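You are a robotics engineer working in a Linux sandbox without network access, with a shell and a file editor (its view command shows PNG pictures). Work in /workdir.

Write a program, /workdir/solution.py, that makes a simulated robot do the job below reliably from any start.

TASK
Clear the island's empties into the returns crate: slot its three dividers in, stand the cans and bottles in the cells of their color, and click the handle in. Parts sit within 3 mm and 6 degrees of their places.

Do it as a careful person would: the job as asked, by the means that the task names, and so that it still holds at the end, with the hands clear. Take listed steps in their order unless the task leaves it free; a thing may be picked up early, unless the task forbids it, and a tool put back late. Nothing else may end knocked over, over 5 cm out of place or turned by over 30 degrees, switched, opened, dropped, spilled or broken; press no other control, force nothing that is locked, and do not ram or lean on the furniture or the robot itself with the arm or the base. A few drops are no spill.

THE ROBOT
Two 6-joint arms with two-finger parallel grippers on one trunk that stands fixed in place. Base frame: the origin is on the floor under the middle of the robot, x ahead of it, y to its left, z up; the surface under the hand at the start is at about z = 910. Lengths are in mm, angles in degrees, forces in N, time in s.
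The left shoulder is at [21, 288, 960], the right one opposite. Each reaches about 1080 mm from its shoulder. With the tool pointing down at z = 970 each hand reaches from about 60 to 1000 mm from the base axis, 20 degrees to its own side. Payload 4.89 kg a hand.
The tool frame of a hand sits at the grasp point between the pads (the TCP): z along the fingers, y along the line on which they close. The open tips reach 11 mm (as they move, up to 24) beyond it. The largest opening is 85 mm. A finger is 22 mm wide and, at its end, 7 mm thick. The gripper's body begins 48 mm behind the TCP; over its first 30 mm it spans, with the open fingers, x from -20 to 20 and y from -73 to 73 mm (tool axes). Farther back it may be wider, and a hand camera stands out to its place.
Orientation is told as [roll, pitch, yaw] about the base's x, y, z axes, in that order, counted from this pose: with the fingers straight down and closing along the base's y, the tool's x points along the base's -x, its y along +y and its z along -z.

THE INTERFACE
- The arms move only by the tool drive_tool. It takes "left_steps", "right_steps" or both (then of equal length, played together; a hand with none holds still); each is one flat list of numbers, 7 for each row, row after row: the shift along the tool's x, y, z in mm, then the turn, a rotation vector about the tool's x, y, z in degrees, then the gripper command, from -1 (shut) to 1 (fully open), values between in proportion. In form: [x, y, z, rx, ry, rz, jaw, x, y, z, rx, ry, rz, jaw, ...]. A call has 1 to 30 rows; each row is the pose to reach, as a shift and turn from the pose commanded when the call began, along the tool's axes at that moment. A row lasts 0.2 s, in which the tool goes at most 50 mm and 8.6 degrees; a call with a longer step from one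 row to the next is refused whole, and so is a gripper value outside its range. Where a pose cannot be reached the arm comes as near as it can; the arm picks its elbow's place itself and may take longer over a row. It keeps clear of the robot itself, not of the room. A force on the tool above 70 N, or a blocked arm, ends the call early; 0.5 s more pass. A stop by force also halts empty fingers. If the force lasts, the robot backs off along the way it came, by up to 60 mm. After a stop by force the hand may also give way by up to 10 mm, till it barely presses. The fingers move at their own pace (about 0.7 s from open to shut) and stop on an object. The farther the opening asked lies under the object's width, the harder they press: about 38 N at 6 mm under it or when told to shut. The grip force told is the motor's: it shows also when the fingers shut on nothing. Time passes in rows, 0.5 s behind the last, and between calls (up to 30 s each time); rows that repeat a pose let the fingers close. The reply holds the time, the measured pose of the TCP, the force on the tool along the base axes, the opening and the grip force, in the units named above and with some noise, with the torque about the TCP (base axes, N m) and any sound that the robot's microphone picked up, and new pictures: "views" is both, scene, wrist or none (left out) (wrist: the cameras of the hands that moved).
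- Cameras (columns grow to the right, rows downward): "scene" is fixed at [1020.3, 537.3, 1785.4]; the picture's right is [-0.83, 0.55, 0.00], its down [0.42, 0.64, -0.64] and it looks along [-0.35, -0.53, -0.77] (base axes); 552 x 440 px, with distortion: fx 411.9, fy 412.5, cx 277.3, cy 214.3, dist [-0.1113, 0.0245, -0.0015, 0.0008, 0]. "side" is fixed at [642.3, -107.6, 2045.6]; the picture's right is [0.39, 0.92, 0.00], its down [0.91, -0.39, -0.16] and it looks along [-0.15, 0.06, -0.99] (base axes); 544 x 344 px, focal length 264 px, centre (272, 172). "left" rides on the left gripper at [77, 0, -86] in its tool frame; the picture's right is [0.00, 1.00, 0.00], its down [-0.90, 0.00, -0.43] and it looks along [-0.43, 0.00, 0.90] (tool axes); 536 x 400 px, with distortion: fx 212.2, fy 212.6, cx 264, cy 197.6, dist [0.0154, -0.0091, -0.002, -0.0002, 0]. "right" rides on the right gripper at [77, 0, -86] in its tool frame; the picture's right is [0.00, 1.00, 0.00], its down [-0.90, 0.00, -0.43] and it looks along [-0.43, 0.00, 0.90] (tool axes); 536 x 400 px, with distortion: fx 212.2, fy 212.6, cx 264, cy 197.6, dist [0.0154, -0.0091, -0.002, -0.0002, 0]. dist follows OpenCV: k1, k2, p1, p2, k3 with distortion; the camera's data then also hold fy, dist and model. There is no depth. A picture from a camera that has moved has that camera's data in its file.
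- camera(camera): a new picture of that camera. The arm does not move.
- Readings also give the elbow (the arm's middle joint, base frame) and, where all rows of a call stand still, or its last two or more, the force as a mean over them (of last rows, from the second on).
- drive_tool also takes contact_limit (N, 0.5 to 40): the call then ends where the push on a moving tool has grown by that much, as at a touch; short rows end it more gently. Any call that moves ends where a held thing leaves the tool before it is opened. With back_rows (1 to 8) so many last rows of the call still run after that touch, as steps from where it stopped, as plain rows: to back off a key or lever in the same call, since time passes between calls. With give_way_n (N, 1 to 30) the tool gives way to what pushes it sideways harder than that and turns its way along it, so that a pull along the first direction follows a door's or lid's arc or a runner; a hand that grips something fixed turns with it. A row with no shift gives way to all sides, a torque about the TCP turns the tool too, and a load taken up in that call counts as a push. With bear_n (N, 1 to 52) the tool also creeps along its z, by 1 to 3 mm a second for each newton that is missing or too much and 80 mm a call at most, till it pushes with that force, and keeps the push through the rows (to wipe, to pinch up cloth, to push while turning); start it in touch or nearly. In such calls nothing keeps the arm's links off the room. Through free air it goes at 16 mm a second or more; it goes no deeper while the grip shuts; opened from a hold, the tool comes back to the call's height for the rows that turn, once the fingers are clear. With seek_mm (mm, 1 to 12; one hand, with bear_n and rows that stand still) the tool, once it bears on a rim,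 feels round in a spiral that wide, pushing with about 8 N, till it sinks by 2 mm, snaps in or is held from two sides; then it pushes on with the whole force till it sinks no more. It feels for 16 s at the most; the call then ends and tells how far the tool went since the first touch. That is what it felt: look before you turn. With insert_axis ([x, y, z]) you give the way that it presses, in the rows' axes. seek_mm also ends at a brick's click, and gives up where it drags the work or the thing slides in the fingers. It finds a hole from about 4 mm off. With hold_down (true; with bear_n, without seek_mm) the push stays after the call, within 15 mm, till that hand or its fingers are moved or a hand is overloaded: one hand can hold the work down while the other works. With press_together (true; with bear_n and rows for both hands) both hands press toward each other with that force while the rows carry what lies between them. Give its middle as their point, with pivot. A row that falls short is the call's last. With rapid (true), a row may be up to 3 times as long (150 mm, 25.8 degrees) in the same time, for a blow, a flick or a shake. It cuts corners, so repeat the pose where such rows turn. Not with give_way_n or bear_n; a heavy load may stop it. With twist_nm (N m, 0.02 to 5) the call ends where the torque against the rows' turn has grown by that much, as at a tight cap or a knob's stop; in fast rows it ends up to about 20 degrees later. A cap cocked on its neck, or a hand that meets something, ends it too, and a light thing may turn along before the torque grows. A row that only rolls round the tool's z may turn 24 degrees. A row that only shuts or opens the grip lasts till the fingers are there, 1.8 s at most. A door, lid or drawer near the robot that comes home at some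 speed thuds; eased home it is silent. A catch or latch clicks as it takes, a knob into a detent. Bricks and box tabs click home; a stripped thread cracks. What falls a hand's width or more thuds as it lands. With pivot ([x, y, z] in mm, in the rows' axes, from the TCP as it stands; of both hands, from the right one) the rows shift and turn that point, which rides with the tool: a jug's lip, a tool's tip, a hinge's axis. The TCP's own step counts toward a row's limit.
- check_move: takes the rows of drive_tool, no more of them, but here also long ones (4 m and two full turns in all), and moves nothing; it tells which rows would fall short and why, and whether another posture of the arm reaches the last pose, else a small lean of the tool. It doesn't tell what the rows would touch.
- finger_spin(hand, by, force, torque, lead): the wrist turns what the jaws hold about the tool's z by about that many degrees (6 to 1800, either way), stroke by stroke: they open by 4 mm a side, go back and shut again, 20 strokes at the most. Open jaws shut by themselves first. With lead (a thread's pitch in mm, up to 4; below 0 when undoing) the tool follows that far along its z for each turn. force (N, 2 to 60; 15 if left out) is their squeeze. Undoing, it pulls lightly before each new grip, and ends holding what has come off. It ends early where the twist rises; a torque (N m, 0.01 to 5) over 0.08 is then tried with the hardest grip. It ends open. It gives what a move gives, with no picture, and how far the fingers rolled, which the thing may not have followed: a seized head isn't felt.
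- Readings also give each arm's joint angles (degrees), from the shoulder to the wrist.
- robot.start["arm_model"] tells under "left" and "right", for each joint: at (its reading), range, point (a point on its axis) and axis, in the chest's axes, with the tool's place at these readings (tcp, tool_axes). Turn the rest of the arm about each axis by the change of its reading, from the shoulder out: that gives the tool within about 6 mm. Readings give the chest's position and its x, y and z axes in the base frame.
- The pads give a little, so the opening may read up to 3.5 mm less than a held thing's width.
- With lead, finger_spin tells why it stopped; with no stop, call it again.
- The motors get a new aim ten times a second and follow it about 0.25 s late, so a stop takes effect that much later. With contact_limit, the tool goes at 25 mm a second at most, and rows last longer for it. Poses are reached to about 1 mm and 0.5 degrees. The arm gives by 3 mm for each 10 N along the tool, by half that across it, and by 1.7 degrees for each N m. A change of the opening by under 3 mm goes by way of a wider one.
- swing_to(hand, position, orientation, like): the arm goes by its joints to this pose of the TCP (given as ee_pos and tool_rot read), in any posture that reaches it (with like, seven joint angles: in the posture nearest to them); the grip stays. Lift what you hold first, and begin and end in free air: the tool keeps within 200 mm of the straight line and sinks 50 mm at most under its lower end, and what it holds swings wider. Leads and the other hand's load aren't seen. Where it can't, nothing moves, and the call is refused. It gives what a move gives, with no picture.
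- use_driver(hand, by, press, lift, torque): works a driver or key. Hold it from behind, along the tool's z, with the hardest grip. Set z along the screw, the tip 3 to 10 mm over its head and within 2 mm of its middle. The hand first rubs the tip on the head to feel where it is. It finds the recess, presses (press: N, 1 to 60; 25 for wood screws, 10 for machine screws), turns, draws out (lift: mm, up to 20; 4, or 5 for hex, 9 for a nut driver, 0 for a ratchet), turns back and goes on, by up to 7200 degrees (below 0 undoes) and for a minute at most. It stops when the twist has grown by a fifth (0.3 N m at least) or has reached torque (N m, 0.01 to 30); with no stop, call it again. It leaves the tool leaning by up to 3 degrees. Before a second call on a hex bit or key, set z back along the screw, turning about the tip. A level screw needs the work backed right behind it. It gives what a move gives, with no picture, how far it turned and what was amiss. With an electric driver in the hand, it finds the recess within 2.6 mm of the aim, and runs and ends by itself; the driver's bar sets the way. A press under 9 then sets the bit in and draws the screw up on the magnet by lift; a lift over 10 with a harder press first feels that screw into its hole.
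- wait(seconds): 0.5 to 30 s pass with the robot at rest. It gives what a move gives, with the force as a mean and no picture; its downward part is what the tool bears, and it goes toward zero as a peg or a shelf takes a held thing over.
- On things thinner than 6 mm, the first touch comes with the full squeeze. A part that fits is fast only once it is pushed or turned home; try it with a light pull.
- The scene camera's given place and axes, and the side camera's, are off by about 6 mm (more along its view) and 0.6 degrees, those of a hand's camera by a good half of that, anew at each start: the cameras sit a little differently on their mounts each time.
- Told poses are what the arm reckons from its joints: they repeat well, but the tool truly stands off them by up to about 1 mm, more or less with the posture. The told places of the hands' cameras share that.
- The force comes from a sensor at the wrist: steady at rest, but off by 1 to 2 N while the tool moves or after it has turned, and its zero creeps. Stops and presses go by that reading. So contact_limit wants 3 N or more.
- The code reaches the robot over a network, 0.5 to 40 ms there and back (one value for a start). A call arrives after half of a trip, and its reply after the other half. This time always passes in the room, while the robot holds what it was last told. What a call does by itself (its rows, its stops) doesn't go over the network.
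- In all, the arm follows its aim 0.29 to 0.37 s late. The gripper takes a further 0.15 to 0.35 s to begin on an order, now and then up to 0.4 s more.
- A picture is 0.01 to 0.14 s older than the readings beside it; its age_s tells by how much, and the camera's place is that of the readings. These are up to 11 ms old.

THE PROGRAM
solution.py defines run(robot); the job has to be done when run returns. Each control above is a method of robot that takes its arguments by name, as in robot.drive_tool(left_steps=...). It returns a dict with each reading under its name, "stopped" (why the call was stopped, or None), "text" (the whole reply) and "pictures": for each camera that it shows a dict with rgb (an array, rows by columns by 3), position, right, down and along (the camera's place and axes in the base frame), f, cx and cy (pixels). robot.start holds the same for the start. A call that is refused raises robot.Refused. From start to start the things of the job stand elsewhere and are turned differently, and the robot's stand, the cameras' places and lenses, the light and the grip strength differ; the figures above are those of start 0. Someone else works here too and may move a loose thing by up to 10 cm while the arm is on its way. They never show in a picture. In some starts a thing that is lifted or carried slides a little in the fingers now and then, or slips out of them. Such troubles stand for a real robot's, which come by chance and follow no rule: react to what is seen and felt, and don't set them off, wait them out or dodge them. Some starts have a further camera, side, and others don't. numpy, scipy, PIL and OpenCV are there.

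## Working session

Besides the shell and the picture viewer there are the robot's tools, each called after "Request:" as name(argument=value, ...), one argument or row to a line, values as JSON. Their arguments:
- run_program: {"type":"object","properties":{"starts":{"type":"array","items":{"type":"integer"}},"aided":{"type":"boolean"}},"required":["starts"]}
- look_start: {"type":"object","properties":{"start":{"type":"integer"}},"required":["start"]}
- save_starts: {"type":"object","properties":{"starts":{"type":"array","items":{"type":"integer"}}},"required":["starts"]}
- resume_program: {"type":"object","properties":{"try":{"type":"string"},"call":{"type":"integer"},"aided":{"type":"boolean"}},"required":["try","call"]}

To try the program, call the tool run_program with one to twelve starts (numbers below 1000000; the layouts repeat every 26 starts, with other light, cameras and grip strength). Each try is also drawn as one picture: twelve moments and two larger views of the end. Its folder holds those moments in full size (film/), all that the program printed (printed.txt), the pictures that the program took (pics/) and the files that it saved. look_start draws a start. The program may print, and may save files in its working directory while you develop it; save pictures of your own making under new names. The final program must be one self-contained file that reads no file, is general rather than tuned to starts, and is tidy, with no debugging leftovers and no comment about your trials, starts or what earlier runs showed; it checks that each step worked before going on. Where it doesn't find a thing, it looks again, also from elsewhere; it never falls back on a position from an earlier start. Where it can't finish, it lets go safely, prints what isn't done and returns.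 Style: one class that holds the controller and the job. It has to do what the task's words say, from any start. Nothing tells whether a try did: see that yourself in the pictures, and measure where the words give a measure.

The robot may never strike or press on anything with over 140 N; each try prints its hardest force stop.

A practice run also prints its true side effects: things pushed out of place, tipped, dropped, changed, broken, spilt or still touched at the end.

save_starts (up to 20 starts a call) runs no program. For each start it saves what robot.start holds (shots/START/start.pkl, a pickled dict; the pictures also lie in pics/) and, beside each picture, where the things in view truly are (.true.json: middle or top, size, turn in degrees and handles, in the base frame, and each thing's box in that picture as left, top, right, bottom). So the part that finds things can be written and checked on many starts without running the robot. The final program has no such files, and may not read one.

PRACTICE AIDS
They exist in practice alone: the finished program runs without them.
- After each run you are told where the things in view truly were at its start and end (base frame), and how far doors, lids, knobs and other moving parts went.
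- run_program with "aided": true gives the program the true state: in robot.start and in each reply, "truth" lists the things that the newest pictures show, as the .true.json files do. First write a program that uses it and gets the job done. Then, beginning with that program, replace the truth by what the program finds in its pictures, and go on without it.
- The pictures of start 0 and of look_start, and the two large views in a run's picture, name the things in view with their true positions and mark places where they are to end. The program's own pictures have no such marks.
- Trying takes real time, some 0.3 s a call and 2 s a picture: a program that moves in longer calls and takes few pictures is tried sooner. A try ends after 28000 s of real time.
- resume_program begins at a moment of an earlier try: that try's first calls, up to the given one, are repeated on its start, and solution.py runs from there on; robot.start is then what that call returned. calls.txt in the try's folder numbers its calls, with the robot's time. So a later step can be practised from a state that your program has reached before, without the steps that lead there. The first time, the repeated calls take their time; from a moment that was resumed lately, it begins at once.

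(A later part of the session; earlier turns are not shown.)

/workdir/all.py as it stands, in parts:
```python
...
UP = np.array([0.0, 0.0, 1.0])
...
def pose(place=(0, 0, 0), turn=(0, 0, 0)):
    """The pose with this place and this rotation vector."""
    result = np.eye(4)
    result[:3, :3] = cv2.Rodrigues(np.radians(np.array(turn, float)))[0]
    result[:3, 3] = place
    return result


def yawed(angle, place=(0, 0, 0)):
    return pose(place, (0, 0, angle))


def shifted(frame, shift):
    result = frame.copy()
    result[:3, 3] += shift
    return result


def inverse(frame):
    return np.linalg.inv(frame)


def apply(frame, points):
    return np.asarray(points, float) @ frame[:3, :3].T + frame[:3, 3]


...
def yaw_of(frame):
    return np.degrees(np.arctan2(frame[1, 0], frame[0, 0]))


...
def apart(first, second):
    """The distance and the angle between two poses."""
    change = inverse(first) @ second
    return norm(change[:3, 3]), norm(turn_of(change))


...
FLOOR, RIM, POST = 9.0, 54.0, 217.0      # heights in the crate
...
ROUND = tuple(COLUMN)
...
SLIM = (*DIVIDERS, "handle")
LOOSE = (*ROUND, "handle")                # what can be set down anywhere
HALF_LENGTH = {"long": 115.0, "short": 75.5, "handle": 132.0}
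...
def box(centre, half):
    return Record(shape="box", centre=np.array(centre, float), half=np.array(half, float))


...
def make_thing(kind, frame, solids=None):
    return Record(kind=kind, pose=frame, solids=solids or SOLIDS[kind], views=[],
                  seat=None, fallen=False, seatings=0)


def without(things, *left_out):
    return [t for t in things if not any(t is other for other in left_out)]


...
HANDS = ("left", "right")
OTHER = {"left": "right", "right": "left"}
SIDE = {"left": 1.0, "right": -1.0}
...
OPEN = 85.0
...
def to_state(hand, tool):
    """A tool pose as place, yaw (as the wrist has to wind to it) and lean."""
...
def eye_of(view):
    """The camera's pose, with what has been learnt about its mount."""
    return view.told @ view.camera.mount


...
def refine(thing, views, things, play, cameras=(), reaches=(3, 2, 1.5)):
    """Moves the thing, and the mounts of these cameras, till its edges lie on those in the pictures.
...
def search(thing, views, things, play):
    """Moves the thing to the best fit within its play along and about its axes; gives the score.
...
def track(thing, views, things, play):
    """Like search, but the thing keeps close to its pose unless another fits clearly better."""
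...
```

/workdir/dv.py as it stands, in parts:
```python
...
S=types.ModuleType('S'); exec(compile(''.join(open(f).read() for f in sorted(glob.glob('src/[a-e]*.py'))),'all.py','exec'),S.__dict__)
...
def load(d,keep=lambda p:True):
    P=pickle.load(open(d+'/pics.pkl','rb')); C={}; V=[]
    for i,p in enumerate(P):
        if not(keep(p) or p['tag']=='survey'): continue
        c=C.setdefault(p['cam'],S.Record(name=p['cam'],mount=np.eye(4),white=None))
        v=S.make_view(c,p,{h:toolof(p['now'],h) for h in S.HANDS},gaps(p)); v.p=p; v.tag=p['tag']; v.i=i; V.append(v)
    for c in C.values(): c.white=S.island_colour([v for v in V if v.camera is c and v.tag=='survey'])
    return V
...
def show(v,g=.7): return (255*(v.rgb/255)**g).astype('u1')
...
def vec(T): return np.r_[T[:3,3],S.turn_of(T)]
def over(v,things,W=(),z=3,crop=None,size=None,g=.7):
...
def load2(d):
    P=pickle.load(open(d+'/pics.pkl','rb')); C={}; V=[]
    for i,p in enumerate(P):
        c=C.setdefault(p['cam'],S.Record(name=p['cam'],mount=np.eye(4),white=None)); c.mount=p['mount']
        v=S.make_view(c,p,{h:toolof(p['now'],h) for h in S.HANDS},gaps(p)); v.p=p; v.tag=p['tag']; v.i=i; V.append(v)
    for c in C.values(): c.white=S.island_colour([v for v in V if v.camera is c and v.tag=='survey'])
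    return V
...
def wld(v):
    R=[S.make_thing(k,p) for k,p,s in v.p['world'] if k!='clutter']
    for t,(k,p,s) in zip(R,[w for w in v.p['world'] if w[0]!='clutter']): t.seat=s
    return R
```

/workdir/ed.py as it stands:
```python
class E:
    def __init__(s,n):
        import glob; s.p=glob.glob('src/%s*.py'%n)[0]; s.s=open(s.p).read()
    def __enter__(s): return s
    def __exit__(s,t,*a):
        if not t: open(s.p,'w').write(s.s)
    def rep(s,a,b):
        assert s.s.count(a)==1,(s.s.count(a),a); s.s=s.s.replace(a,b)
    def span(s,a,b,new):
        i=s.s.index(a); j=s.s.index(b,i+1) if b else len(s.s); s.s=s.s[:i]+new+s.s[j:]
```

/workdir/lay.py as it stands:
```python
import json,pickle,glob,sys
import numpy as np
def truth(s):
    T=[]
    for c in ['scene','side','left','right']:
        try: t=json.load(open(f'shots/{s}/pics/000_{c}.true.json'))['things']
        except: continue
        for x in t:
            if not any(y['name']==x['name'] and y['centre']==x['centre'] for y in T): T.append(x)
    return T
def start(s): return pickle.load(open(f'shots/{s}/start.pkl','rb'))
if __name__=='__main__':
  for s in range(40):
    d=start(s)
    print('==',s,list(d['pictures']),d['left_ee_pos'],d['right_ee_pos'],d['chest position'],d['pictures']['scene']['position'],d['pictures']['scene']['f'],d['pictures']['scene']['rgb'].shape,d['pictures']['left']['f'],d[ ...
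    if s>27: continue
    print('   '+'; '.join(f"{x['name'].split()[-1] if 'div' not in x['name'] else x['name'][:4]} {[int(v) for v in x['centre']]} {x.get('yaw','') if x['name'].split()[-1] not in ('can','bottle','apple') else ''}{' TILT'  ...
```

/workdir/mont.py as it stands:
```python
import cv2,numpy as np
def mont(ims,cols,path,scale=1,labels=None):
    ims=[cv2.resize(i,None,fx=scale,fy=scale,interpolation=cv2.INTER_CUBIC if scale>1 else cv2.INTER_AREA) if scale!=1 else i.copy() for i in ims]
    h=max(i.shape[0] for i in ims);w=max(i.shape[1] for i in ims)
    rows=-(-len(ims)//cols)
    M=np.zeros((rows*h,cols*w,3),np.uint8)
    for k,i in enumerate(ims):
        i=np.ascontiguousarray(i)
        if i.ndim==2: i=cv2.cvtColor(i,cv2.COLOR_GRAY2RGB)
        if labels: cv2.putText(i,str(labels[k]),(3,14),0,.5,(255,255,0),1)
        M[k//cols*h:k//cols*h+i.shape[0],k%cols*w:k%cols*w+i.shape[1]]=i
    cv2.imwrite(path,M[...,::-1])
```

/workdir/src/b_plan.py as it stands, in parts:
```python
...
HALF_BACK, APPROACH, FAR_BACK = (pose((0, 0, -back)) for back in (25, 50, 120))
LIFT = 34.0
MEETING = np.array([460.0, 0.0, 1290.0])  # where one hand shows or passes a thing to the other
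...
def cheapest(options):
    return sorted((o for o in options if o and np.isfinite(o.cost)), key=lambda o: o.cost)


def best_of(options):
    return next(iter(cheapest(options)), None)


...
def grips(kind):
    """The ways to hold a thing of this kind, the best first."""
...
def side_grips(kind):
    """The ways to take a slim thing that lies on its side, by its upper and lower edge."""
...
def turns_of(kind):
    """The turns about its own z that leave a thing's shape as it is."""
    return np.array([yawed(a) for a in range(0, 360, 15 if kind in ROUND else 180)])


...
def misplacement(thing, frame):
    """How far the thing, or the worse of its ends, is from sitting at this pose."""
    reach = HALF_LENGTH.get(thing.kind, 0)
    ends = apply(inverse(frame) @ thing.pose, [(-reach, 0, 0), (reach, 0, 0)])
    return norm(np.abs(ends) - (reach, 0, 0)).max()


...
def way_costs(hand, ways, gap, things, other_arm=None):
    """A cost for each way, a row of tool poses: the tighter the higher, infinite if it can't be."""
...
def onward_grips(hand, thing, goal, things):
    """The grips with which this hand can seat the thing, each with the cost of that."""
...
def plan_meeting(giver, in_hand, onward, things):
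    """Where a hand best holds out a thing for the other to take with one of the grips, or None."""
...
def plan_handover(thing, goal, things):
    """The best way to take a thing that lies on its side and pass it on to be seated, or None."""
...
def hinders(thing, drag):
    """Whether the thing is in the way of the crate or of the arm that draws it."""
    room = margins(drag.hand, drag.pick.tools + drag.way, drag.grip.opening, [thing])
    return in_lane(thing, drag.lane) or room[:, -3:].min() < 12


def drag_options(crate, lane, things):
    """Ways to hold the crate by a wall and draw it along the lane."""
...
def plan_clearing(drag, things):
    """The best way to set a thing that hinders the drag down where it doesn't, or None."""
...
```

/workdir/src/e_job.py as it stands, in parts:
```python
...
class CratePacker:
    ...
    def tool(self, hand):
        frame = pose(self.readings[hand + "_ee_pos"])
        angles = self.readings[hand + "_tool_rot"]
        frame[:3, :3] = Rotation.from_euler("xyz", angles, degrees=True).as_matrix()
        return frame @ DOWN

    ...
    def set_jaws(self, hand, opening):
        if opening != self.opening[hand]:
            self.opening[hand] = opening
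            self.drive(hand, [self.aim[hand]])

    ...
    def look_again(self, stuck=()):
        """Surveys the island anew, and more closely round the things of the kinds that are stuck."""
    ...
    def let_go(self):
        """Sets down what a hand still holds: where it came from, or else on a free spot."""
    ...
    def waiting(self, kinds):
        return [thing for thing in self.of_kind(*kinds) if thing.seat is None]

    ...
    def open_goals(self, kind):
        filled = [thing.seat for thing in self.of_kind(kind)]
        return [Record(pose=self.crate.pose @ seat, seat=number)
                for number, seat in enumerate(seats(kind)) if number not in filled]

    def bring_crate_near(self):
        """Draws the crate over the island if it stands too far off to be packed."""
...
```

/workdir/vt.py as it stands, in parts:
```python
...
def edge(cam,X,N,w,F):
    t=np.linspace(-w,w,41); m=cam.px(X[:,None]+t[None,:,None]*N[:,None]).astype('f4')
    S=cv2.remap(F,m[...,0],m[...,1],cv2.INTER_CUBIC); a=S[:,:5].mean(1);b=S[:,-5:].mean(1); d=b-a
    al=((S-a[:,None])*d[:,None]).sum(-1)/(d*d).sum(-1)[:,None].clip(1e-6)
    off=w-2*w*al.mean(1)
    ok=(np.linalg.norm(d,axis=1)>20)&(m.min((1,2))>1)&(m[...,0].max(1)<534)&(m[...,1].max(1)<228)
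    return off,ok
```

```bash
cd /workdir && for s in 16 8 42 22; do echo == $s; grep -a -A40 'TAKE handle.*seat 0' runs/012_start$s/printed.txt | grep -a 'handle\|click' | cut -c1-150; done; for s in 1 2 10 13 15 68; do echo == $s; grep -a -A40 'TAKE handle.*seat 0' runs/012_start$s/printed.txt | grep -a 'TAKE\|crate.*handle' | cut -c1-150; done
```

```text
== 16
t681 TAKE handle right tilt -20 x 7 cant 0 cost 14 seat 0 cpu 141
t690    near True 0.74 #55 moved 2.0 handle off [-0.5 -1.5  0. ] 0.1 tilt 0/0
t704    crate True 0.65 #56 moved 1.6 crate off [-2.2  0.4  0. ] -0.2 tilt 0/0 handle off [-0.5  0.4  0.3] -0.3 tilt 0/0
t715    click False [-0.3, 0.9, 0.4]
t730    GAUGE [ 1.1 -0.1  1.4] [-0.  -4.6 -0. ] handle off [-1.5  0.3 -0.9] -0.2 tilt 31/31 #58
t740    crate True 0.67 #59 moved 0.1 crate off [-2.2  0.4  0. ] -0.2 tilt 0/0 handle off [-1.8  0.6 -0.8] 0.0 tilt 0/0
t750    click False [-0.3, 0.1, 0.2]
t763    GAUGE [ 0.2 -0.1  0.2] [ 0.  -4.6  0. ] handle off [-1.8 -0.2 -0.9] -0.2 tilt 35/35 #61
t773    crate True 0.64 #62 moved 0.3 crate off [-1.9  0.5  0. ] -0.2 tilt 0/0 handle off [-1.4  0.5 -0.8] -0.1 tilt 1/0
t783    click False [-0.2, -0.4, -0.3]
t797    GAUGE [-2.2 -0.1 -0.1] [ 0.  -4.8  0. ] handle off [ 0.1  0.4 -0.2] 0.0 tilt 38/38 #64
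t806    crate True 0.59 #65 moved 0.3 crate off [-2.2  0.3  0. ] -0.2 tilt 0/0 handle off [ 0.5  1.2 -0.8] -0.1 tilt 1/0
t817    click False [-1.1, -0.2, 0.0]
t830    GAUGE [1.9 0.  0.5] [ 0.1 -4.8  0.1] handle off [-2.3 -0.1 -0.3] -0.0 tilt 42/42 #67
t840    crate True 0.55 #68 moved 0.5 crate off [-2.3  0.8  0. ] -0.2 tilt 0/0 handle off [-1.3  0.2 -0.7] -0.0 tilt 1/1
t846    r click EVENT None snap   err [-1.3  0.6  7.7] at [ 715.    52.5 1131.6] F [-4.3, -0.1, 13.2] gap 12.2 25.3
t850    click True [-1.0, -1.7, -3.7]
t862    DONE 0 mis 0.0 handle off [-1.4  0.8  0. ] -0.0 tilt 0/0
== 8
t732 TAKE handle right tilt -30 x 10 cant 0 cost 14 seat 0 cpu 150
t740    near True 0.74 #65 moved 1.5 handle off [-2.6 -0.4  0. ] 0.2 tilt 0/0
t759    crate True 0.63 #66 moved 2.4 crate off [-1.9 -1.5  0. ] 0.3 tilt 0/0 handle off [-1.   0.1 -0. ] 0.2 tilt 0/0
t770    click False [-0.3, 0.3, -0.3]
t784    GAUGE [-1.2 -0.1  2.4] [-0.  -4.3  0. ] handle off [ 0.2 -0.4 -1.3] -0.4 tilt 39/39 #68
t793    crate True 0.57 #69 moved 0.2 crate off [-1.8 -1.3  0. ] 0.3 tilt 0/0 handle off [ 0.5  0.3 -2.2] -0.4 tilt 0/0
t803    click False [0.1, 0.0, -0.3]
t816    GAUGE [ 2.5 -0.  -1.2] [ 0.  -3.4  0. ] handle off [-1.4 -0.4 -0.2] -0.2 tilt 42/42 #71
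t826    crate True 0.57 #72 moved 0.3 crate off [-1.9 -1.6  0. ] 0.4 tilt 0/0 handle off [-2.   0.5 -0.3] -0.0 tilt 1/0
t836    click False [0.4, -0.3, 0.4]
t849    GAUGE [-3.8 -0.   2.5] [ 0.  -4.5 -0.1] handle off [ 2.3 -0.5 -2.1] 0.0 tilt 46/46 !!!! #74
t858    crate True 0.55 #75 moved 0.4 crate off [-2.  -1.2  0. ] 0.3 tilt 0/0 handle off [ 2.7  0.5 -2.7] -0.3 tilt 0/1 !!!!
t876    GAUGE [ 1.3 -0.2 -3.1] [-0.  -3.6  0. ] handle off [ 1.1 -0.6  1.2] 0.0 tilt 49/49 #77
t885    crate True 0.54 #78 moved 0.2 crate off [-1.9 -1.4  0. ] 0.4 tilt 0/0 handle off [1.3 0.4 0.4] 0.2 tilt 0/1
t895    click False [-0.5, -0.6, -0.1]
t908    GAUGE [-0.5 -0.   2.5] [ 0.1  4.2 -0.1] handle off [ 1.8 -0.2 -1.3] -0.2 tilt 45/45 #80
t918    crate True 0.55 #81 moved 0.3 crate off [-2.2 -1.2  0. ] 0.3 tilt 0/0 handle off [ 1.5  1.2 -1.8] 0.1 tilt 0/0
t928    click False [0.0, 0.6, 0.4]
t941    GAUGE [ 1.  -0.3 -2.7] [-0.  -4.2  0. ] handle off [ 0.7 -0.2  1.9] -0.1 tilt 49/49 #83
Looking again: the handle doesn't go in.
t995    inspect True 0.72 #92 moved 1.9 handle off [-2.3  0.6  0. ] 0.5 tilt 0/0
t995 TAKE handle right tilt -30 x 10 cant 0 cost 14 seat 0 cpu 165
t1003    near True 0.79 #93 moved 1.0 handle off [-1.6 -0.1  0. ] 0.1 tilt 0/0
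t1017    crate True 0.61 #94 moved 1.7 crate off [-1.8 -1.1  0. ] 0.3 tilt 0/0 handle off [ 2.3  0.3 -0.4] 0.4 tilt 0/0
t1023    r click EVENT None snap   err [0.2 0.1 7.1] at [ 740.    75.9 1136.4] F [1.6, 1.3, 13.1] gap 12.0 41.0
t1027    click True [-0.5, 0.8, -1.8]
t1047    DONE 0 mis 0.0 handle off [-1.8 -0.7  0. ] 0.3 tilt 0/0
== 42
t742 TAKE handle right tilt -20 x 7 cant 0 cost 13 seat 0 cpu 154
t750    near True 0.72 #65 moved 1.4 handle off [ 0.5 -0.6  0. ] 0.0 tilt 0/0
t764    crate True 0.64 #66 moved 1.4 crate off [-1. -1.  0.] -0.3 tilt 0/0 handle off [ 0.3  0.  -0.9] -0.3 tilt 0/0
t774    click False [0.0, 0.3, -0.8]
t787    GAUGE [ 0.6 -0.2 -2.7] [ 0.  -4.6  0. ] handle off [-0.3  0.5  2.1] -0.1 tilt 31/31 #68
t796    crate True 0.66 #69 moved 0.3 crate off [-1.7 -1.3  0. ] -0.3 tilt 0/0 handle off [0.1 0.1 2.2] 0.6 tilt 1/0
t806    click False [-0.6, 0.9, 0.8]
t820    GAUGE [ 0.6 -0.1  0.4] [ 0.  -4.8 -0. ] handle off [-0.2 -0.   2.7] -0.2 tilt 35/35 #71
t829    crate True 0.65 #72 moved 0.1 crate off [-1.7 -1.2  0. ] -0.2 tilt 0/0 handle off [-0.5  0.   2.5] -0.4 tilt 0/0
t836    r click EVENT None snap   err [0.5 0.3 4.6] at [ 714.1   55.1 1134.6] F [3.0, 0.1, 7.4] gap 11.8 28.9
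t839    click True [-0.1, -1.6, -3.3]
t849    DONE 0 mis 0.0 handle off [-1.2 -0.8  0. ] -0.3 tilt 0/0
== 22
t908 TAKE handle right tilt -30 x 10 cant 0 cost 15 seat 0 cpu 161
t916    near True 0.57 #79 moved 0.3 handle off [-1.1 -0.1  0. ] 0.3 tilt 0/0
t940    crate True 0.52 #80 moved 1.3 crate off [ 0.2 -1.   0. ] 0.2 tilt 0/0 handle off [ 0.7  0.3 -0.4] 0.3 tilt 1/0
t950    click False [0.1, -0.7, -0.9]
t968    GAUGE [ 2.1  0.1 -2.2] [-0.   3.5 -0. ] handle off [-0.6  0.6 -0.3] -0.3 tilt 33/33 #82
t981    crate True 0.54 #83 moved 0.3 crate off [ 0.4 -0.9  0. ] 0.1 tilt 0/0 handle off [-2.   0.3  0.4] 0.4 tilt 0/0
t988    r click EVENT None snap   err [-0.7 -1.1  6.4] at [ 776.3   47.2 1138.3] F [-1.6, -5.8, 11.1] gap 12.0 30.9
t992    click True [-1.9, -1.3, -2.0]
t1015    DONE 0 mis 0.0 handle off [ 0.8 -1.1  0. ] 0.1 tilt 0/0
== 1
t600 TAKE handle right tilt -30 x 10 cant 0 cost 13 seat 0 cpu 121
t618    crate True 0.60 #55 moved 1.9 crate off [-0.9 -0.2  0. ] 0.3 tilt 0/0 handle off [ 0.6 -0.5  0.7] 0.1 tilt 0/0
== 2
t588 TAKE handle right tilt -30 x 10 cant 0 cost 13 seat 0 cpu 95
t609    crate True 0.57 #54 moved 0.6 crate off [0.1 1.  0. ] -0.5 tilt 0/0 handle off [-0.1  0.3 -0.4] -0.2 tilt 0/0
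== 10
t654 TAKE handle left tilt 10 x -3 cant 0 cost 16 seat 0 cpu 104
t677    crate True 0.37 #58 moved 0.4 crate off [0.3 0.  0. ] -0.2 tilt 0/0 handle off [ 1.6  0.4 -3.4] -0.1 tilt 0/0 !!!!
== 13
t673 TAKE handle right tilt -40 x 13 cant 0 cost 15 seat 0 cpu 118
t694    crate True 0.54 #62 moved 1.0 crate off [0.6 0.7 0. ] 0.2 tilt 0/0 handle off [-1.2 -0.   0.1] 0.0 tilt 0/0
== 15
t919 TAKE handle right tilt -40 x 13 cant 0 cost 22 seat 0 cpu 314
t942    crate True 0.54 #70 moved 1.3 crate off [1.1 1.3 0. ] 0.3 tilt 0/0 handle off [-2.1  0.5  0.1] 0.4 tilt 0/0
== 68
t740 TAKE handle right tilt -20 x 7 cant 0 cost 14 seat 0 cpu 172
t762    crate True 0.66 #63 moved 1.1 crate off [-0.3 -0.5  0. ] 0.3 tilt 0/0 handle off [-0.6 -0.5 -2.7] -0.0 tilt 0/0
```

```bash
cd /workdir && grep -a . runs/012_start19/printed.txt | cut -c1-200 | sed -n '1,60p'
```

```text
t62 cal left [-2.1  1.2 -6. ] [-0.2 -0.2  0. ] crate off [-1.1 -0.9  0. ] -0.3 tilt 0/0 ['0.75 #8', '0.65 #9', '0.59 #10', '0.68 #11']
t119 cal right [1.7 1.8 5.4] [-0.4  0.  -0.2] crate off [0.4 0.7 0. ] -0.3 tilt 0/0 ['0.69 #12', '0.73 #13', '0.68 #14', '0.68 #15']
t119 stock isl(315,-355) cra(1061,258) blo(826,-103) lon(782,-89) sho(815,-101) sho(849,-110) red(733,284) red(758,405) gre(591,79) gre(850,515) bot(742,87) bot(398,127) han(880,-121) clu(100,-700)
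t161    inspect True 0.79 #16 moved 2.2 red off [1.  0.8 0. ] 0.0 tilt 0/0
t161 TAKE red left tilt 0 x 0 cant 0 cost 0 seat None cpu 64
t168    near True 0.75 #17 moved 0.7 red off [0.3 0.6 0. ] 0.0 tilt 0/0
t178    grip 63.6 5.8 True
t199    inspect True 0.66 #18 moved 0.9 bottle off [-0.8  0.   0. ] 0.0 tilt 0/0
t199 TAKE bottle left tilt -15 x 2 cant 0 cost 1 seat None cpu 68
t208    near True 0.62 #19 moved 0.3 bottle off [-0.7 -0.3  0. ] 0.0 tilt 0/0
t215    grip 29.9 26.5 True
t229 TAKE crate left tilt -30 x 5 cant 0 cost 74 seat False cpu 69
t237    near True 0.65 #20 moved 1.9 crate off [-1.4  0.3  0. ] -0.3 tilt 0/0
t244    grip 8.0 25.8 True
t265    inspect True 0.65 #21 moved 0.9 crate off [ 0.3 -1.  -0.1] 0.0 tilt 0/0
t278    inspect True 0.69 #22 moved 1.9 bottle off [ 0.3 -2.4  0. ] 0.0 tilt 0/0
t278 TAKE bottle right tilt 0 x 0 cant 0 cost 38 seat None cpu 77
t285    near True 0.66 #23 moved 0.9 bottle off [ 0.4 -1.5  0. ] 0.0 tilt 0/0
t291    grip 29.9 25.9 True
t312    inspect True 0.65 #24 moved 1.6 long off [-0.2 -0.8  0. ] 0.0 tilt 0/0
t312 TAKE long left tilt -20 x -17 cant 0 cost 27 seat 0 cpu 79
t319    near True 0.61 #25 moved 1.0 long off [0.2 0.1 0. ] -0.1 tilt 0/0
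t326    grip 4.8 23.6 True
t334    crate True 0.55 #26 moved 0.4 crate off [-0.1 -0.9 -0.1] -0.3 tilt 0/0 long off [-1.1 -0.5  0. ] 0.1 tilt 0/0
t345    l hover EVENT touch None   err [ 0.2 -0.   2.7] at [854.2 162.6 977.9] F [-0.1, -0.4, 1.1] gap 4.8 23.3
t354    crate True 0.66 #27 moved 10.8 crate off [ 0.3 -1.6 -0.1] -0.0 tilt 0/0 
t361    crate True 0.62 #28 moved 0.2 crate off [ 0.5 -1.5 -0.1] -0.0 tilt 0/0 
t361    DONE None mis 11.7 long off [ -0.9 -11.5  -8.4] 5.0 tilt 0/2 !!!!
t367    inspect True 0.57 #29 moved 2.9 long off [-2.2 -8.6 -8.4] 1.7 tilt 0/2 !!!!
t367 TAKE long left tilt -10 x 1 cant 0 cost 8 seat 0 cpu 84
t374    near True 0.39 #30 moved 4.8 long off [-6.8 -6.4 -8.4] 0.1 tilt 0/2 !!!!
t380    grip 5.3 23.4 True
t385    crate True 0.58 #31 moved 9.4 crate off [-0.6 -0.5 -0.1] 0.4 tilt 0/0 long off [-5.8 -0.7 -8.6] -0.2 tilt 2/1 !!!!
t388    crate True 0.57 #32 moved 0.1 crate off [-0.6 -0.5 -0.1] 0.6 tilt 0/0 long off [-5.4 -0.3 -8.1] -0.5 tilt 2/1 !!!!
t396    l hover EVENT touch None   err [ 0.4  1.9 49.6] at [ 832.4  182.6 1025. ] F [-0.4, 2.8, 0.5] gap 4.8 23.5
t413    GAUGE [-5.9 -0.2 -6.4] [0.  1.7 0. ] long off [ 0.7  0.4 -1.7] 0.2 tilt 21/21 #34
t423    crate True 0.58 #35 moved 3.1 crate off [-0.7  0.2 -0.1] -0.3 tilt 0/0 long off [-0.1 -0.1 -4.7] -0.1 tilt 0/0 !!!!
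t435    l hover EVENT touch None   err [-0.1  0.8  4.2] at [829.9 183.6 986.2] F [-0.5, 0.0, 0.9] gap 4.8 23.6
t444    crate True 0.66 #36 moved 2.5 crate off [-0.1 -0.9 -0. ] 0.8 tilt 0/0 
t444    DONE 0 mis 0.0 long off [-0.3 -1.  -0. ] -0.2 tilt 0/0
t444 AGAIN ('crate', 'short')
t476    crate True 0.73 #38 moved 0.8 crate off [ 0.  -0.1 -0. ] 0.5 tilt 0/0 
t476 stock isl(315,-355) cra(830,176) blo(824,-102) lon(830,177) sho(816,-100) sho(848,-111) red(629,-90) red(758,405) gre(590,79) gre(850,514) bot(480,-29) bot(418,-178) han(880,-118) clu(100,-700)
t581 stock isl(315,-355) cra(830,176) blo(824,-102) lon(830,177) sho(816,-100) sho(848,-111) red(629,-90) red(758,405) gre(590,79) gre(850,514) bot(480,-29) bot(418,-178) han(880,-118) clu(100,-700)
t581 AGAIN ('crate', 'short')
t614    crate True 0.72 #55 moved 0.5 crate off [-0.   0.4 -0. ] 0.6 tilt 0/0 
t614 stock isl(315,-355) cra(831,177) blo(824,-102) lon(831,177) sho(816,-100) sho(847,-110) red(629,-90) red(758,405) gre(591,79) gre(850,515) bot(480,-29) bot(419,-178) han(879,-119) clu(100,-700)
t708 stock isl(315,-355) cra(831,177) blo(824,-102) lon(831,177) sho(816,-100) sho(847,-110) red(629,-90) red(758,405) gre(591,79) gre(850,515) bot(480,-29) bot(419,-178) han(879,-119) clu(100,-700)
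t708 AGAIN ('crate', 'short')
t742    crate True 0.73 #72 moved 0.5 crate off [ 0.2 -0.1 -0. ] 0.5 tilt 0/0 
t742 stock isl(315,-355) cra(830,176) blo(824,-102) lon(830,177) sho(816,-99) sho(848,-110) red(630,-90) red(758,405) gre(590,79) gre(850,514) bot(480,-29) bot(418,-178) han(880,-120) clu(100,-700)
t844 stock isl(315,-355) cra(830,176) blo(824,-102) lon(830,177) sho(816,-99) sho(848,-110) red(630,-90) red(758,405) gre(590,79) gre(850,514) bot(480,-29) bot(418,-178) han(880,-120) clu(100,-700)
Stopped: a short divider isn't to be found or to be reached.
Not done: short divider, green can, red can, bottle, handle.
END t 851.5 cpu 181 
```

```bash
cd /workdir && cat > /tmp/g2.py <<'EOF'
import sys; sys.path.insert(0,'.')
from dv import *
np.set_printoptions(precision=1)
for d in sorted(glob.glob('runs/012_*')):
    P=pickle.load(open(d+'/pics.pkl','rb')); last=None; out=[]
    for i,p in enumerate(P):
        t=[t for t in p['truth'] if t['name']=='returns crate']
        if not t or p['cam'] not in S.HANDS: continue
        T=S.yawed(t[0]['yaw'],t[0]['centre'])
        if last is not None and S.apart(last,T)[0]>1.5:
            D=S.inverse(last)@T; out.append(f"#{i}{p['world'][p['cur']][0][:3] if p['cur'] is not None else ''}({D[0,3]:.0f},{D[1,3]:.0f},{S.yaw_of(D):.0f})")
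        last=T
    print(d[9:],*out)
V=load2('runs/012_start19')
for i in (26,27): print(S.to_state('left',V[i].tool), vec(S.inverse(wld(V[i])[1].pose)@V[i].tool@S.DOWN))
cv2.imwrite('v/a.png',np.hstack([show(V[i]) for i in (26,27,28)])[...,::-1])
EOF
python3 /tmp/g2.py; grep -an "" runs/012_start19/calls.txt | awk '$0~/t=33[3-9]|t=34[0-9]| 33[3-9]\.| 34[0-9]\./' | cut -c1-200 | head
```

```text
start1 #19lon(2,1,0) #23sho(0,2,0) #27sho(0,2,0)
start10 #23sho(1,2,1)
start13 #19lon(3,-0,0) #23sho(1,-2,-1) #27sho(-0,-2,1)
start15 #27sho(-0,2,0)
start16 #19lon(2,-1,-1) #23sho(1,3,1) #27sho(-1,2,-1)
start19 #21cra(98,200,-40) #27lon(3,10,-5) #31lon(-3,10,6) #33lon(-3,2,-2) #36lon(3,-0,1)
start2 #19lon(2,-0,-0) #23sho(0,2,1)
start22 #23sho(2,-3,-1)
start42 #27sho(-0,3,-1)
start48 #19lon(2,-0,0) #23sho(1,-2,-1) #27sho(-1,-2,1)
start68 #19lon(3,0,-0) #24sho(1,3,-0) #27sho(-0,3,-0)
start8 #19lon(2,0,0) #23sho(2,4,1) #27sho(0,3,-1)
[ 860.8  162.9 1036.   120.9   -0.    20.1] [-16.3  -7.1 125.8  -4.2  19.5  23.7]
[ 792.5  220.6 1103.9   59.9  -25.7  -15.2] [ 48.9  53.4 194.2 -29.6  -6.5 -36.6]
110:110 333.6 s drive_tool
111:111 335.4 s drive_tool
112:112 337.8 s drive_tool
113:113 339.1 s drive_tool
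114:114 341.1 s drive_tool
115:115 345.2 s drive_tool
116:116 346.4 s drive_tool
117:117 348.1 s drive_tool
```

View /workdir/v/a.png

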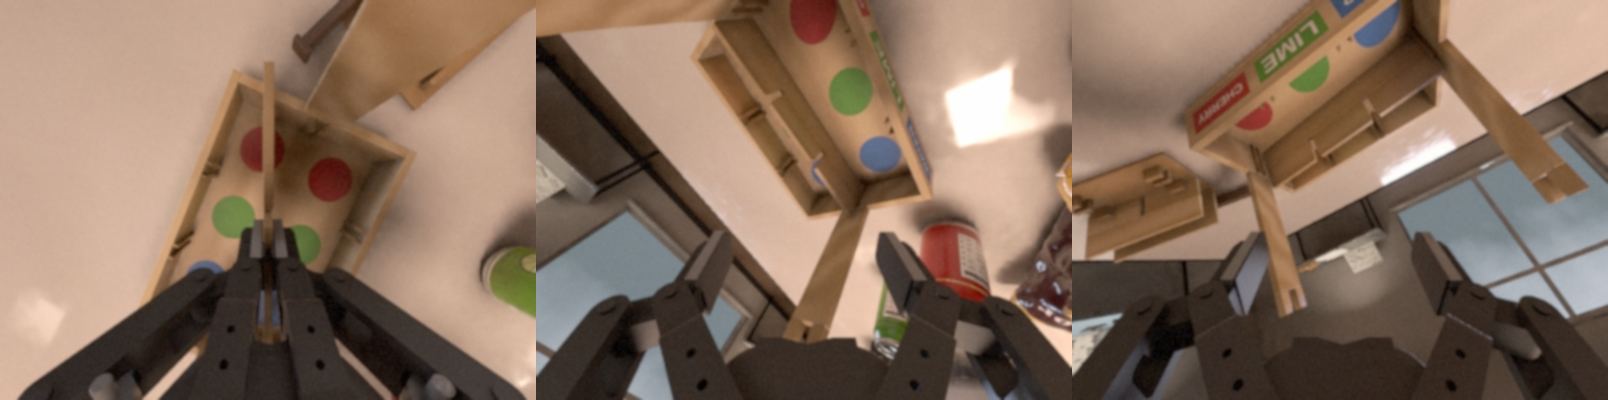

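```bash
cd /workdir && cat > /tmp/e2.py <<'EOF'
import sys; sys.path.insert(0,'.')
from ed import E
with E('b') as e:
    e.span('def entries','def misplacement','''def entries(kind):
    """Ways into the seat, each as poses of the thing relative to it.

    A slim thing only just fits lengthwise. So one end goes in first and nudges the crate, and then
    the other swings in: between the posts, past the rim or, for the handle, outside its post.
    """
    def swung(end, shift, turn):
        pivot = np.array([HALF_LENGTH[kind] * end, 0, -21 * (kind == "short")])
        return pose(pivot + shift, turn) @ pose(-pivot)

    if kind in ROUND:
        return [[pose((0, 0, 80)), np.eye(4)]]
    if kind == "long":
        steps = ((-10, 47, 60, 24), (-3.5, 12, 60, 11), (1.5, 12, 60, 10), (3.5, 11, 60, 6.5),
                 (2.7, 0, 60, 0), (2.7, 0, 0, 0))
        return [[swung(1, (x, y * s, z), (0, 0, angle * s)) for x, y, z, angle in steps] for s in (-1, 1)]
    if kind == "short":
        steps = ((-3.5, 75, 10), (-3.5, 39, 10), (3, 38, 10), (3, 36, 0), (2, 0, 0))
    else:
        steps = ((4.5, 36, 6), (4.5, 14, 6), (-2.5, 14, 6), (-3.5, 13, 0), (-2, 0, 0))
    return [[swung(s, (x * s, 0, z), (0, angle * s, 0)) for x, z, angle in steps] for s in (-1, 1)]


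def sidesteps(kind):
    """Small offsets from the goal, to try one after the other while the thing catches on an edge."""
    offsets = list(product((-4, 4), (-4, 4) if kind in ROUND else (0,)))
    return [pose((x, y, 0)) for x, y in [(0, 0)] * 3 + offsets]


''')
    e.span('def pick_options','def place_options','''def lift_of(thing, things):
    """The rise that frees the thing: a higher one out of the crate."""
    places = [apply(inverse(t.pose), thing.pose[:3, 3]) for t in things if t.kind == "crate"]
    return LIFT * UP * (1 + any(abs(x) < 124 and abs(y) < 85 and z > FLOOR for x, y, z in places))


def pick_options(hand, thing, grip, things):
    """Ways to take the thing with this grip, the cheapest first."""
    turns, lift = turns_of(thing.kind) @ pose(turn=(grip.cant, 0, 0)), lift_of(thing, things)
    ways = [[tool @ APPROACH, tool @ HALF_BACK, tool, shifted(tool, lift)]
            for tool in thing.pose @ turns @ grip.pose]
    costs = way_costs(hand, ways, grip.opening, without(things, thing))
    return cheapest(Record(cost=c, turn=t, tools=w, lift=lift) for c, t, w in zip(costs, turns, ways))


''')
    e.rep('''    for heading, roll in product(range(0, 360, 15), (-45, 45)):
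        frame = yawed(heading, MEETING) @ pose(turn=(roll, 0, 0))
        tool = frame @ inverse(in_hand)
        cost = way_costs(giver, [[tool, tool @ FAR_BACK]], OPEN, things)[0]
        if np.isfinite(cost) and SIDE[taker] * tool[1, 2] > 0.5:
''','''    for heading, lean in product(range(0, 360, 15), ((-45, 0), (45, 0), (0, -25), (0, 0), (0, 25))):
        frame = yawed(heading, MEETING) @ pose(turn=(*lean, 0))
        tool = frame @ inverse(in_hand)
        cost = way_costs(giver, [[tool, tool @ FAR_BACK]], OPEN, things)[0]
        if np.isfinite(cost) and SIDE[taker] * tool[1, 2] > 0.4:
''')
    e.span('def plan_handover','def free_spots','''def plan_handover(thing, goal, things):
    """The best way for one hand to take a slim thing and pass it on to be seated, or None."""
    plans = []
    for hand in HANDS:
        onward = onward_grips(OTHER[hand], thing, goal, things)
        plans += [Record(cost=grip.cost + pick.cost + onward[0].cost, hand=hand, thing=thing,
                         grip=grip, pick=pick, goal=goal, onward=onward)
                  for grip in grips(thing.kind) + side_grips(thing.kind) if onward
                  for pick in pick_options(hand, thing, grip, things)]
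    plans = cheapest(plans)[:10]
    for plan in plans:
        meeting = plan_meeting(plan.hand, inverse(plan.grip.pose), plan.onward, things)
        plan.cost += meeting.cost / 2 if meeting else np.inf
    return best_of(plans)


''')
    e.rep('''        for seat, thing in zip(seats(kind), (t for t in things if t.kind == kind)):
            best, goal = np.inf, Record(pose=frame @ seat)
''','''        waiting = [t for t in things if t.kind == kind and t.seat is None]
        for goal, thing in zip(open_goals(kind, frame, things), waiting):
            best = np.inf
''')
    e.rep('''def entries(kind):''','''def open_goals(kind, frame, things):
    """The seats for this kind that are still empty, in a crate that stands at this pose."""
    filled = [thing.seat for thing in things if thing.kind == kind]
    return [Record(pose=frame @ seat, seat=number)
            for number, seat in enumerate(seats(kind)) if number not in filled]


def entries(kind):''')
    e.span('def drag_options','    for grip, hand in product(grips("crate")','''def drag_options(crate, lane, things):
    """Ways to hold the crate by a wall and draw it, with what is seated in it, along the lane."""
    cargo = [crate] + [t for t in things if t.seat is not None]
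    before, things = things + [make_thing("crate", crate.pose)], without(things, *cargo)
    after = things + [make_thing(t.kind, lane[-1] @ inverse(crate.pose) @ t.pose) for t in cargo]
''')
    e.rep('''    return thing.kind not in ("crate", "island") and clearances''','''    return thing.kind != "island" and thing.seat is None and clearances''')
    e.rep('loose = [t for t in things if t.kind in LOOSE]','loose = [t for t in things if t.kind in LOOSE and t.seat is None]')
    e.rep('''def plan_clearing(drag, things):
    """The best way to set a thing that hinders the drag down where it doesn't, or None."""''','''def plan_clearing(drag, hindering, things):
    """The best way to set one of the hindering things down clear of the drag, or None."""''')
    e.rep('for thing in (t for t in things if t.kind in LOOSE and hinders(t, drag)):','for thing in hindering:')
with E('e') as e:
    e.span('    def open_goals','    def bring_crate_near','')
    e.rep('''            while any(hinders(thing, drag) for thing in self.waiting(LOOSE)):
                plan = plan_clearing(drag, self.things)
''','''            while hindering := [thing for thing in self.waiting(LOOSE) if hinders(thing, drag)]:
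                plan = plan_clearing(drag, hindering, self.things)
''')
    e.rep('self.open_goals(thing.kind)','open_goals(thing.kind, self.crate.pose, self.things)')
    e.rep('self.open_goals(kind)','open_goals(kind, self.crate.pose, self.things)')
    e.rep(' for t in alike if t.fallen)',' for t in alike)')
    e.rep('''            self.look_again(("crate", *kinds))
''','''            self.recover(("crate", *kinds))
            self.bring_crate_near()
''')
    e.rep('''            self.let_go()
            self.look_again()
''','''            self.recover()
''')
    e.rep('''    def attempt(self''','''    def recover(self, stuck=()):
        """Empties the hands and takes stock anew, with a second go if that meets trouble too."""
        try:
            self.let_go()
            self.look_again(stuck)
        except RuntimeError as trouble:
            print(f"Looking once more: {trouble}.")
            self.let_go()
            self.look_again()

    def attempt(self''')
    e.rep('''            self.hold = None

    def recover''','''            self.hold = None
            self.set_jaws(hold.hand, hold.grip.opening)

    def recover''')
    e.rep('shifted(self.aim[plan.hand], LIFT * UP)','shifted(self.aim[plan.hand], plan.pick.lift)')
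    e.rep('else (0, 0, 16, 0, 6, 0)','else (0, 14, 16, 0, 6, 6)')
    e.rep('''        thing.seatings += 1
''','''        thing.seatings, thing.fallen = thing.seatings + 1, thing.kind in SLIM
''')
EOF
python3 /tmp/e2.py; cat > /tmp/g2.py <<'EOF'
import sys; sys.path.insert(0,'.')
from dv import *
np.set_printoptions(precision=1)
for d in sorted(glob.glob('runs/012_*'))[int(sys.argv[1])::2]:
    V=load2(d); out=[]
    for v in V:
        if v.tag=='done' and v.p['world'][v.p['cur']][0] in S.SLIM:
            W=wld(v); k,p,_=v.p['world'][v.p['cur']]; t=[t for t in W if t.pose is p][0]; c=W[1]
            seat=min(S.seats(k),key=lambda s:S.apart(c.pose@s,p)[0])
            U=[V[v.i-1],v] if V[v.i-1].tag=='done' else [v]
            S.track(c,U,W,(10,10,0,0,0,3)); t.pose=home=c.pose@seat; t0=time.time()
            sc=S.track(t,U,W,(0,14,16,0,6,6)); m=S.misplacement(t,home)
            out.append(f"{k[:2]} {sc:.2f} {m:.1f}"+(str(vec(S.inverse(home)@t.pose)) if m>2 else ''))
    print(d[9:],*out,'%.1fs'%(time.time()-t0))
EOF
export OMP_NUM_THREADS=1 OPENBLAS_NUM_THREADS=1; python3 /tmp/g2.py 0 & python3 /tmp/g2.py 1; wait
```

```text
start1 lo 0.54 0.9 sh 0.73 0.7 sh 0.73 0.5 ha 0.78 2.0[-0.  -1.4  0.   0.   0.  -0.3] 0.4s
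start13 lo 0.58 0.3 sh 0.73 0.6 sh 0.70 0.8 ha 0.74 1.8 0.4s
start16 lo 0.56 0.6 sh 0.70 1.3 sh 0.70 0.9 ha 0.76 1.7 0.4s
start2 lo 0.52 0.9 sh 0.71 0.5 sh 0.72 0.7 ha 0.72 1.6 0.4s
start42 lo 0.54 1.0 sh 0.72 0.3 sh 0.65 0.5 ha 0.75 1.5 0.4s
start68 lo 0.52 0.0 sh 0.71 0.7 sh 0.70 0.5 ha 0.74 2.1[-0.  -1.5  0.   0.   0.  -0.2] 0.4s
start10 lo 0.65 0.1 sh 0.74 0.5 sh 0.69 0.5 ha 0.75 0.9 0.4s
start15 lo 0.50 0.8 sh 0.70 0.7 sh 0.70 0.9 ha 0.76 1.8 0.4s
start19 lo 0.56 19.8[ 0.3 -7.9  3.2  0.2 -1.5  5.9] lo 0.57 20.7[  0.1 -10.8  -0.9   0.   -0.1   4.9] lo 0.53 0.5 0.4s
start22 lo 0.72 0.3 sh 0.72 0.6 sh 0.73 0.5 ha 0.75 2.1[0.  1.9 0.  0.  0.  0.1] 0.4s
start48 lo 0.72 0.6 sh 0.73 0.3 sh 0.72 0.4 0.4s
start8 lo 0.58 1.0 sh 0.70 0.9 sh 0.72 0.8 ha 0.76 2.2[-0.  -2.   0.   0.   0.  -0.1] 0.4s
```

```bash
cd /workdir && cat > /tmp/g2.py <<'EOF'
import sys; sys.path.insert(0,'.')
from dv import *
np.set_printoptions(precision=1); I=[]
for d in ['runs/012_start%d'%n for n in (1,22,8,68)]:
    V=load2(d); v=V[-1]
    W=wld(v); k,p,_=v.p['world'][v.p['cur']]; t=[t for t in W if t.pose is p][0]; c=W[1]
    S.track(c,[v],W,(10,10,0,0,0,3)); t.pose=home=c.pose@S.seats(k)[0]
    I.append(over(v,[t,c],W,z=4,crop=S.apply(home,(120,0,0)),size=(500,400)));I.append(over(v,[t,c],W,z=4,crop=S.apply(home,(-120,0,0)),size=(500,400)))
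    sc=S.search(t,[v],W,(4,4,4,0,2,1.5)); print(sc,vec(S.inverse(home)@t.pose),S.apply(S.inverse(home),S.eye_of(v)[:3,3]))
cv2.imwrite('v/a.png',np.vstack([np.hstack(I[:4]),np.hstack(I[4:])])[...,::-1])
EOF
python3 /tmp/g2.py
```

```text
0.781329500917817 [ 1.1 -2.3 -1.4  0.   0.7 -0.8] [-43.  135.8 209.6]
0.7064771764569222 [ 4.3  8.7 -7.   0.   0.2  0.1] [   1.5 -165.7  193.7]
0.7318576121542096 [-0.2 -6.2 -5.  -0.  -1.8  1.4] [  2.6 156.4 200.6]
0.7452505658964275 [-0.1 -3.3 -2.5  0.   0.3 -0.4] [ -2.2 144.  206.7]
```

View /workdir/v/a.png

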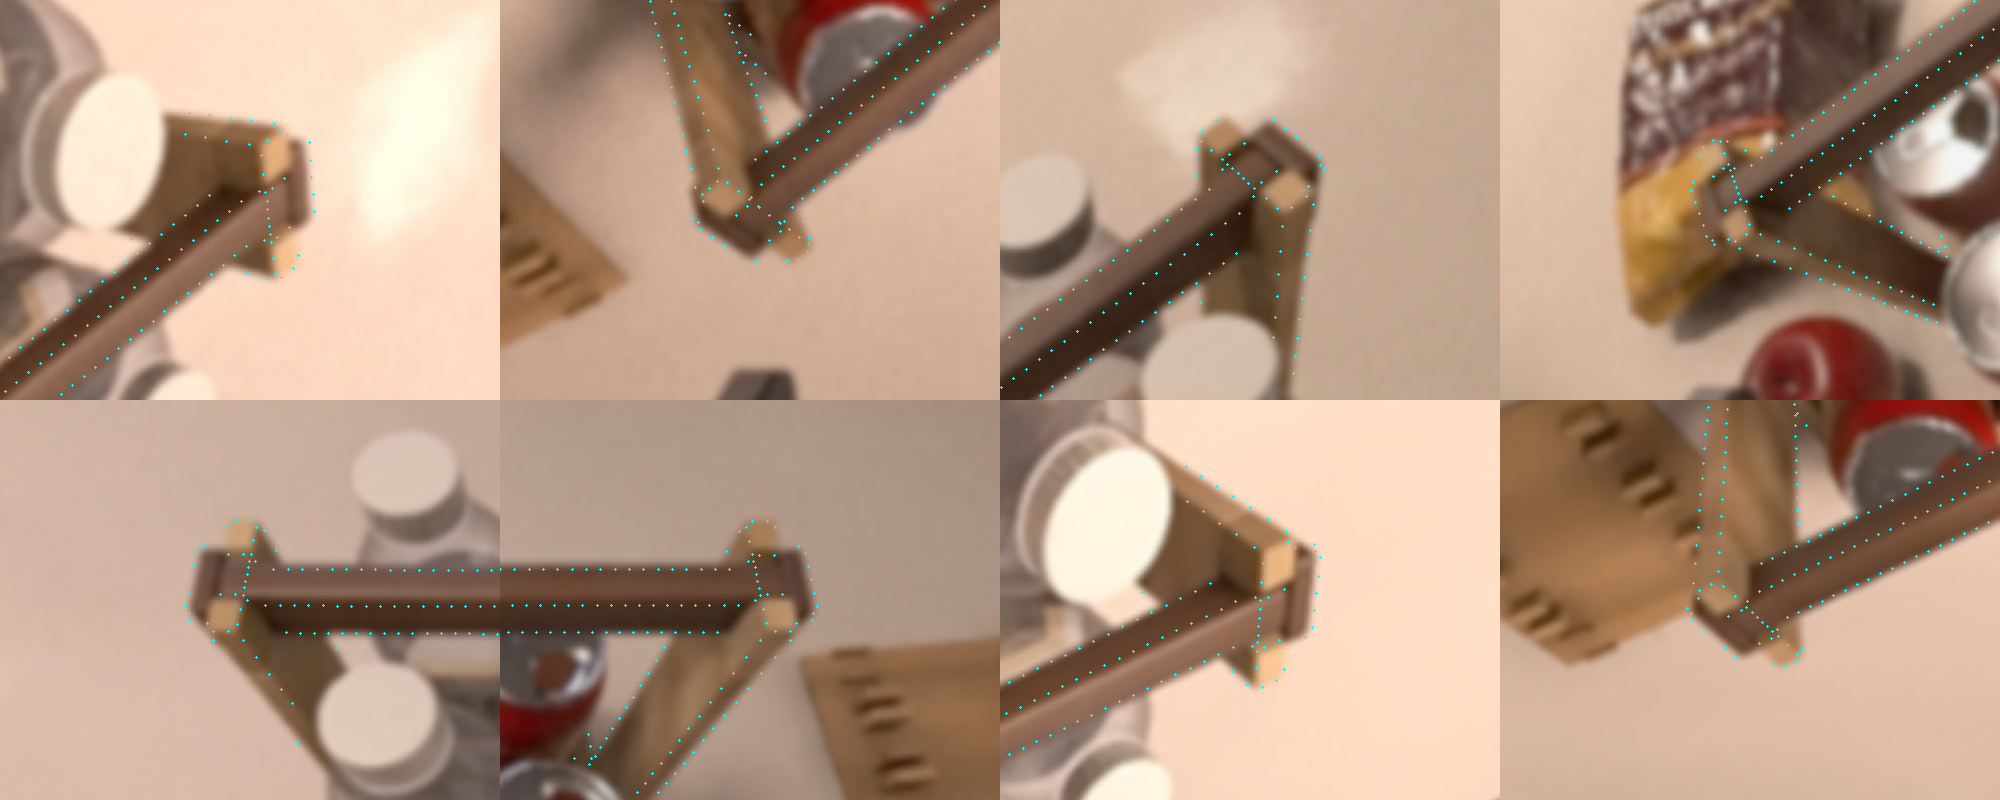

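```bash
cd /workdir && cat > /tmp/g3.py <<'EOF'
import sys; sys.path.insert(0,'.')
from dv import *
np.set_printoptions(precision=3); G=[]
for d in ['runs/012_start%d'%n for n in (8,16,42,22,1,2,13)]:
    V=load2(d)
    for v in V:
        if v.p['cur'] is None: continue
        k,p,_=v.p['world'][v.p['cur']]
        if k=='handle' and ((v.tag=='gauge' and V[v.i-1].tag=='gauge') or (v.tag=='near' and V[v.i-1].tag=='inspect')):
            t=S.make_thing(k,p); U=[V[v.i-1],v]; W=[] if v.tag=='gauge' else [w for w in wld(v) if w.kind!='handle']
            S.search(t,U,W,(8,0,6,0,8,0) if v.tag=='gauge' else (6,4,0,0,0,2)); G.append((t,U,W,v.tag))
    del V
print(len(G))
def model(q): return [S.box((0,0,q[6]),(q[0],q[1],q[2]))]+[S.box((s*(q[0]+q[3])/2,0,0),((q[3]-q[0])/2,q[4],q[5])) for s in (-1,1)]
def score(q):
    r=[]
    for t,U,W,tag in G:
        u=S.make_thing('handle',t.pose,model(q)); r.append(S.refine(u,U,W,(2,2,2,2,1,1),reaches=(2,1.5)))
    return np.mean(r)
q=np.array([126,6,6,132,11,9,0.]); b=score(q); print(b)
for it in range(2):
  for i in (2,1,5,4,3,0,6):
    R={}
    for dlt in (-1,-.5,.5,1):
        r=q.copy(); r[i]+=dlt; R[dlt]=score(r)
    k=max(R,key=R.get)
    print(i,np.array(list(R.values()))-b)
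    if R[k]>b: q[i]+=k; b=R[k]
  print(q,b,flush=True)
EOF
timeout 560 python3 /tmp/g3.py; grep -h -A12 '"handle bar"' shots/0/pics/*scene*.true.json | head -40 | tr -d '\n ' | cut -c1-400
```

```text
24
0.4674076879510494
2 [-0.036 -0.028  0.05   0.097]
1 [-0.095 -0.038 -0.019 -0.054]
5 [ 0.015  0.008 -0.006 -0.008]
4 [ 0.008  0.007 -0.01  -0.02 ]
3 [ 0.006  0.005 -0.006 -0.011]
0 [ 0.012  0.005 -0.005 -0.01 ]
6 [-0.014 -0.009 -0.004 -0.014]
[125.   6.   7. 131.  10.   8.   0.] 0.6057941744872617
2 [-0.106 -0.049  0.007 -0.005]
1 [-0.047 -0.012 -0.045 -0.099]
5 [-0.004 -0.001 -0.002 -0.008]
4 [-0.014 -0.006  0.001 -0.009]
3 [-0.015 -0.005 -0.001 -0.01 ]
0 [ 0.005  0.004 -0.004 -0.009]
6 [-0.004 -0.     0.001 -0.005]
[124.    6.    7.5 131.   10.5   8.    0.5] 0.6191347868710372
{"time_s":0.0,"things":[{"name":"returnscrate","centre":[690.0,106.0,1018.0],"size":[248.0,169.0,217.0],"yaw":102.0,"tilt":0,"foot_top_z":[910.0,1127.0],"box":[231,187,354,331]},{"name":"longdivider","centre":[653.0,-218.0,949.0],"size":[230.0,5.0,62.0],"yaw":90.0,"tilt":0,"foot_top_z":[918.0,980.0],"box":[218,152,257,198]},{"name":"shortdivider","centre":[723.0,-218.0,949.0],"size":[151.0,5.0,62.
```

```bash
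cd /workdir && python3 - <<'EOF'
from lay import *
for s in (0,1,8):
    print([t for t in truth(s) if t['name']=='handle bar'])
EOF
```

```text
[{'name': 'handle bar', 'centre': [755.0, -219.0, 927.0], 'size': [264.0, 22.0, 18.0], 'yaw': 90.0, 'tilt': 0, 'foot_top_z': [918.0, 936.0], 'box': [185, 171, 233, 236]}]
[{'name': 'handle bar', 'centre': [781.0, 110.0, 919.0], 'size': [264.0, 22.0, 18.0], 'yaw': 99.0, 'tilt': 0, 'foot_top_z': [910.0, 928.0], 'box': [264, 279, 354, 337]}]
[{'name': 'handle bar', 'centre': [989.0, -15.0, 919.0], 'size': [264.0, 22.0, 18.0], 'yaw': -172.0, 'tilt': 0, 'foot_top_z': [910.0, 928.0], 'box': [130, 222, 232, 266]}]
```

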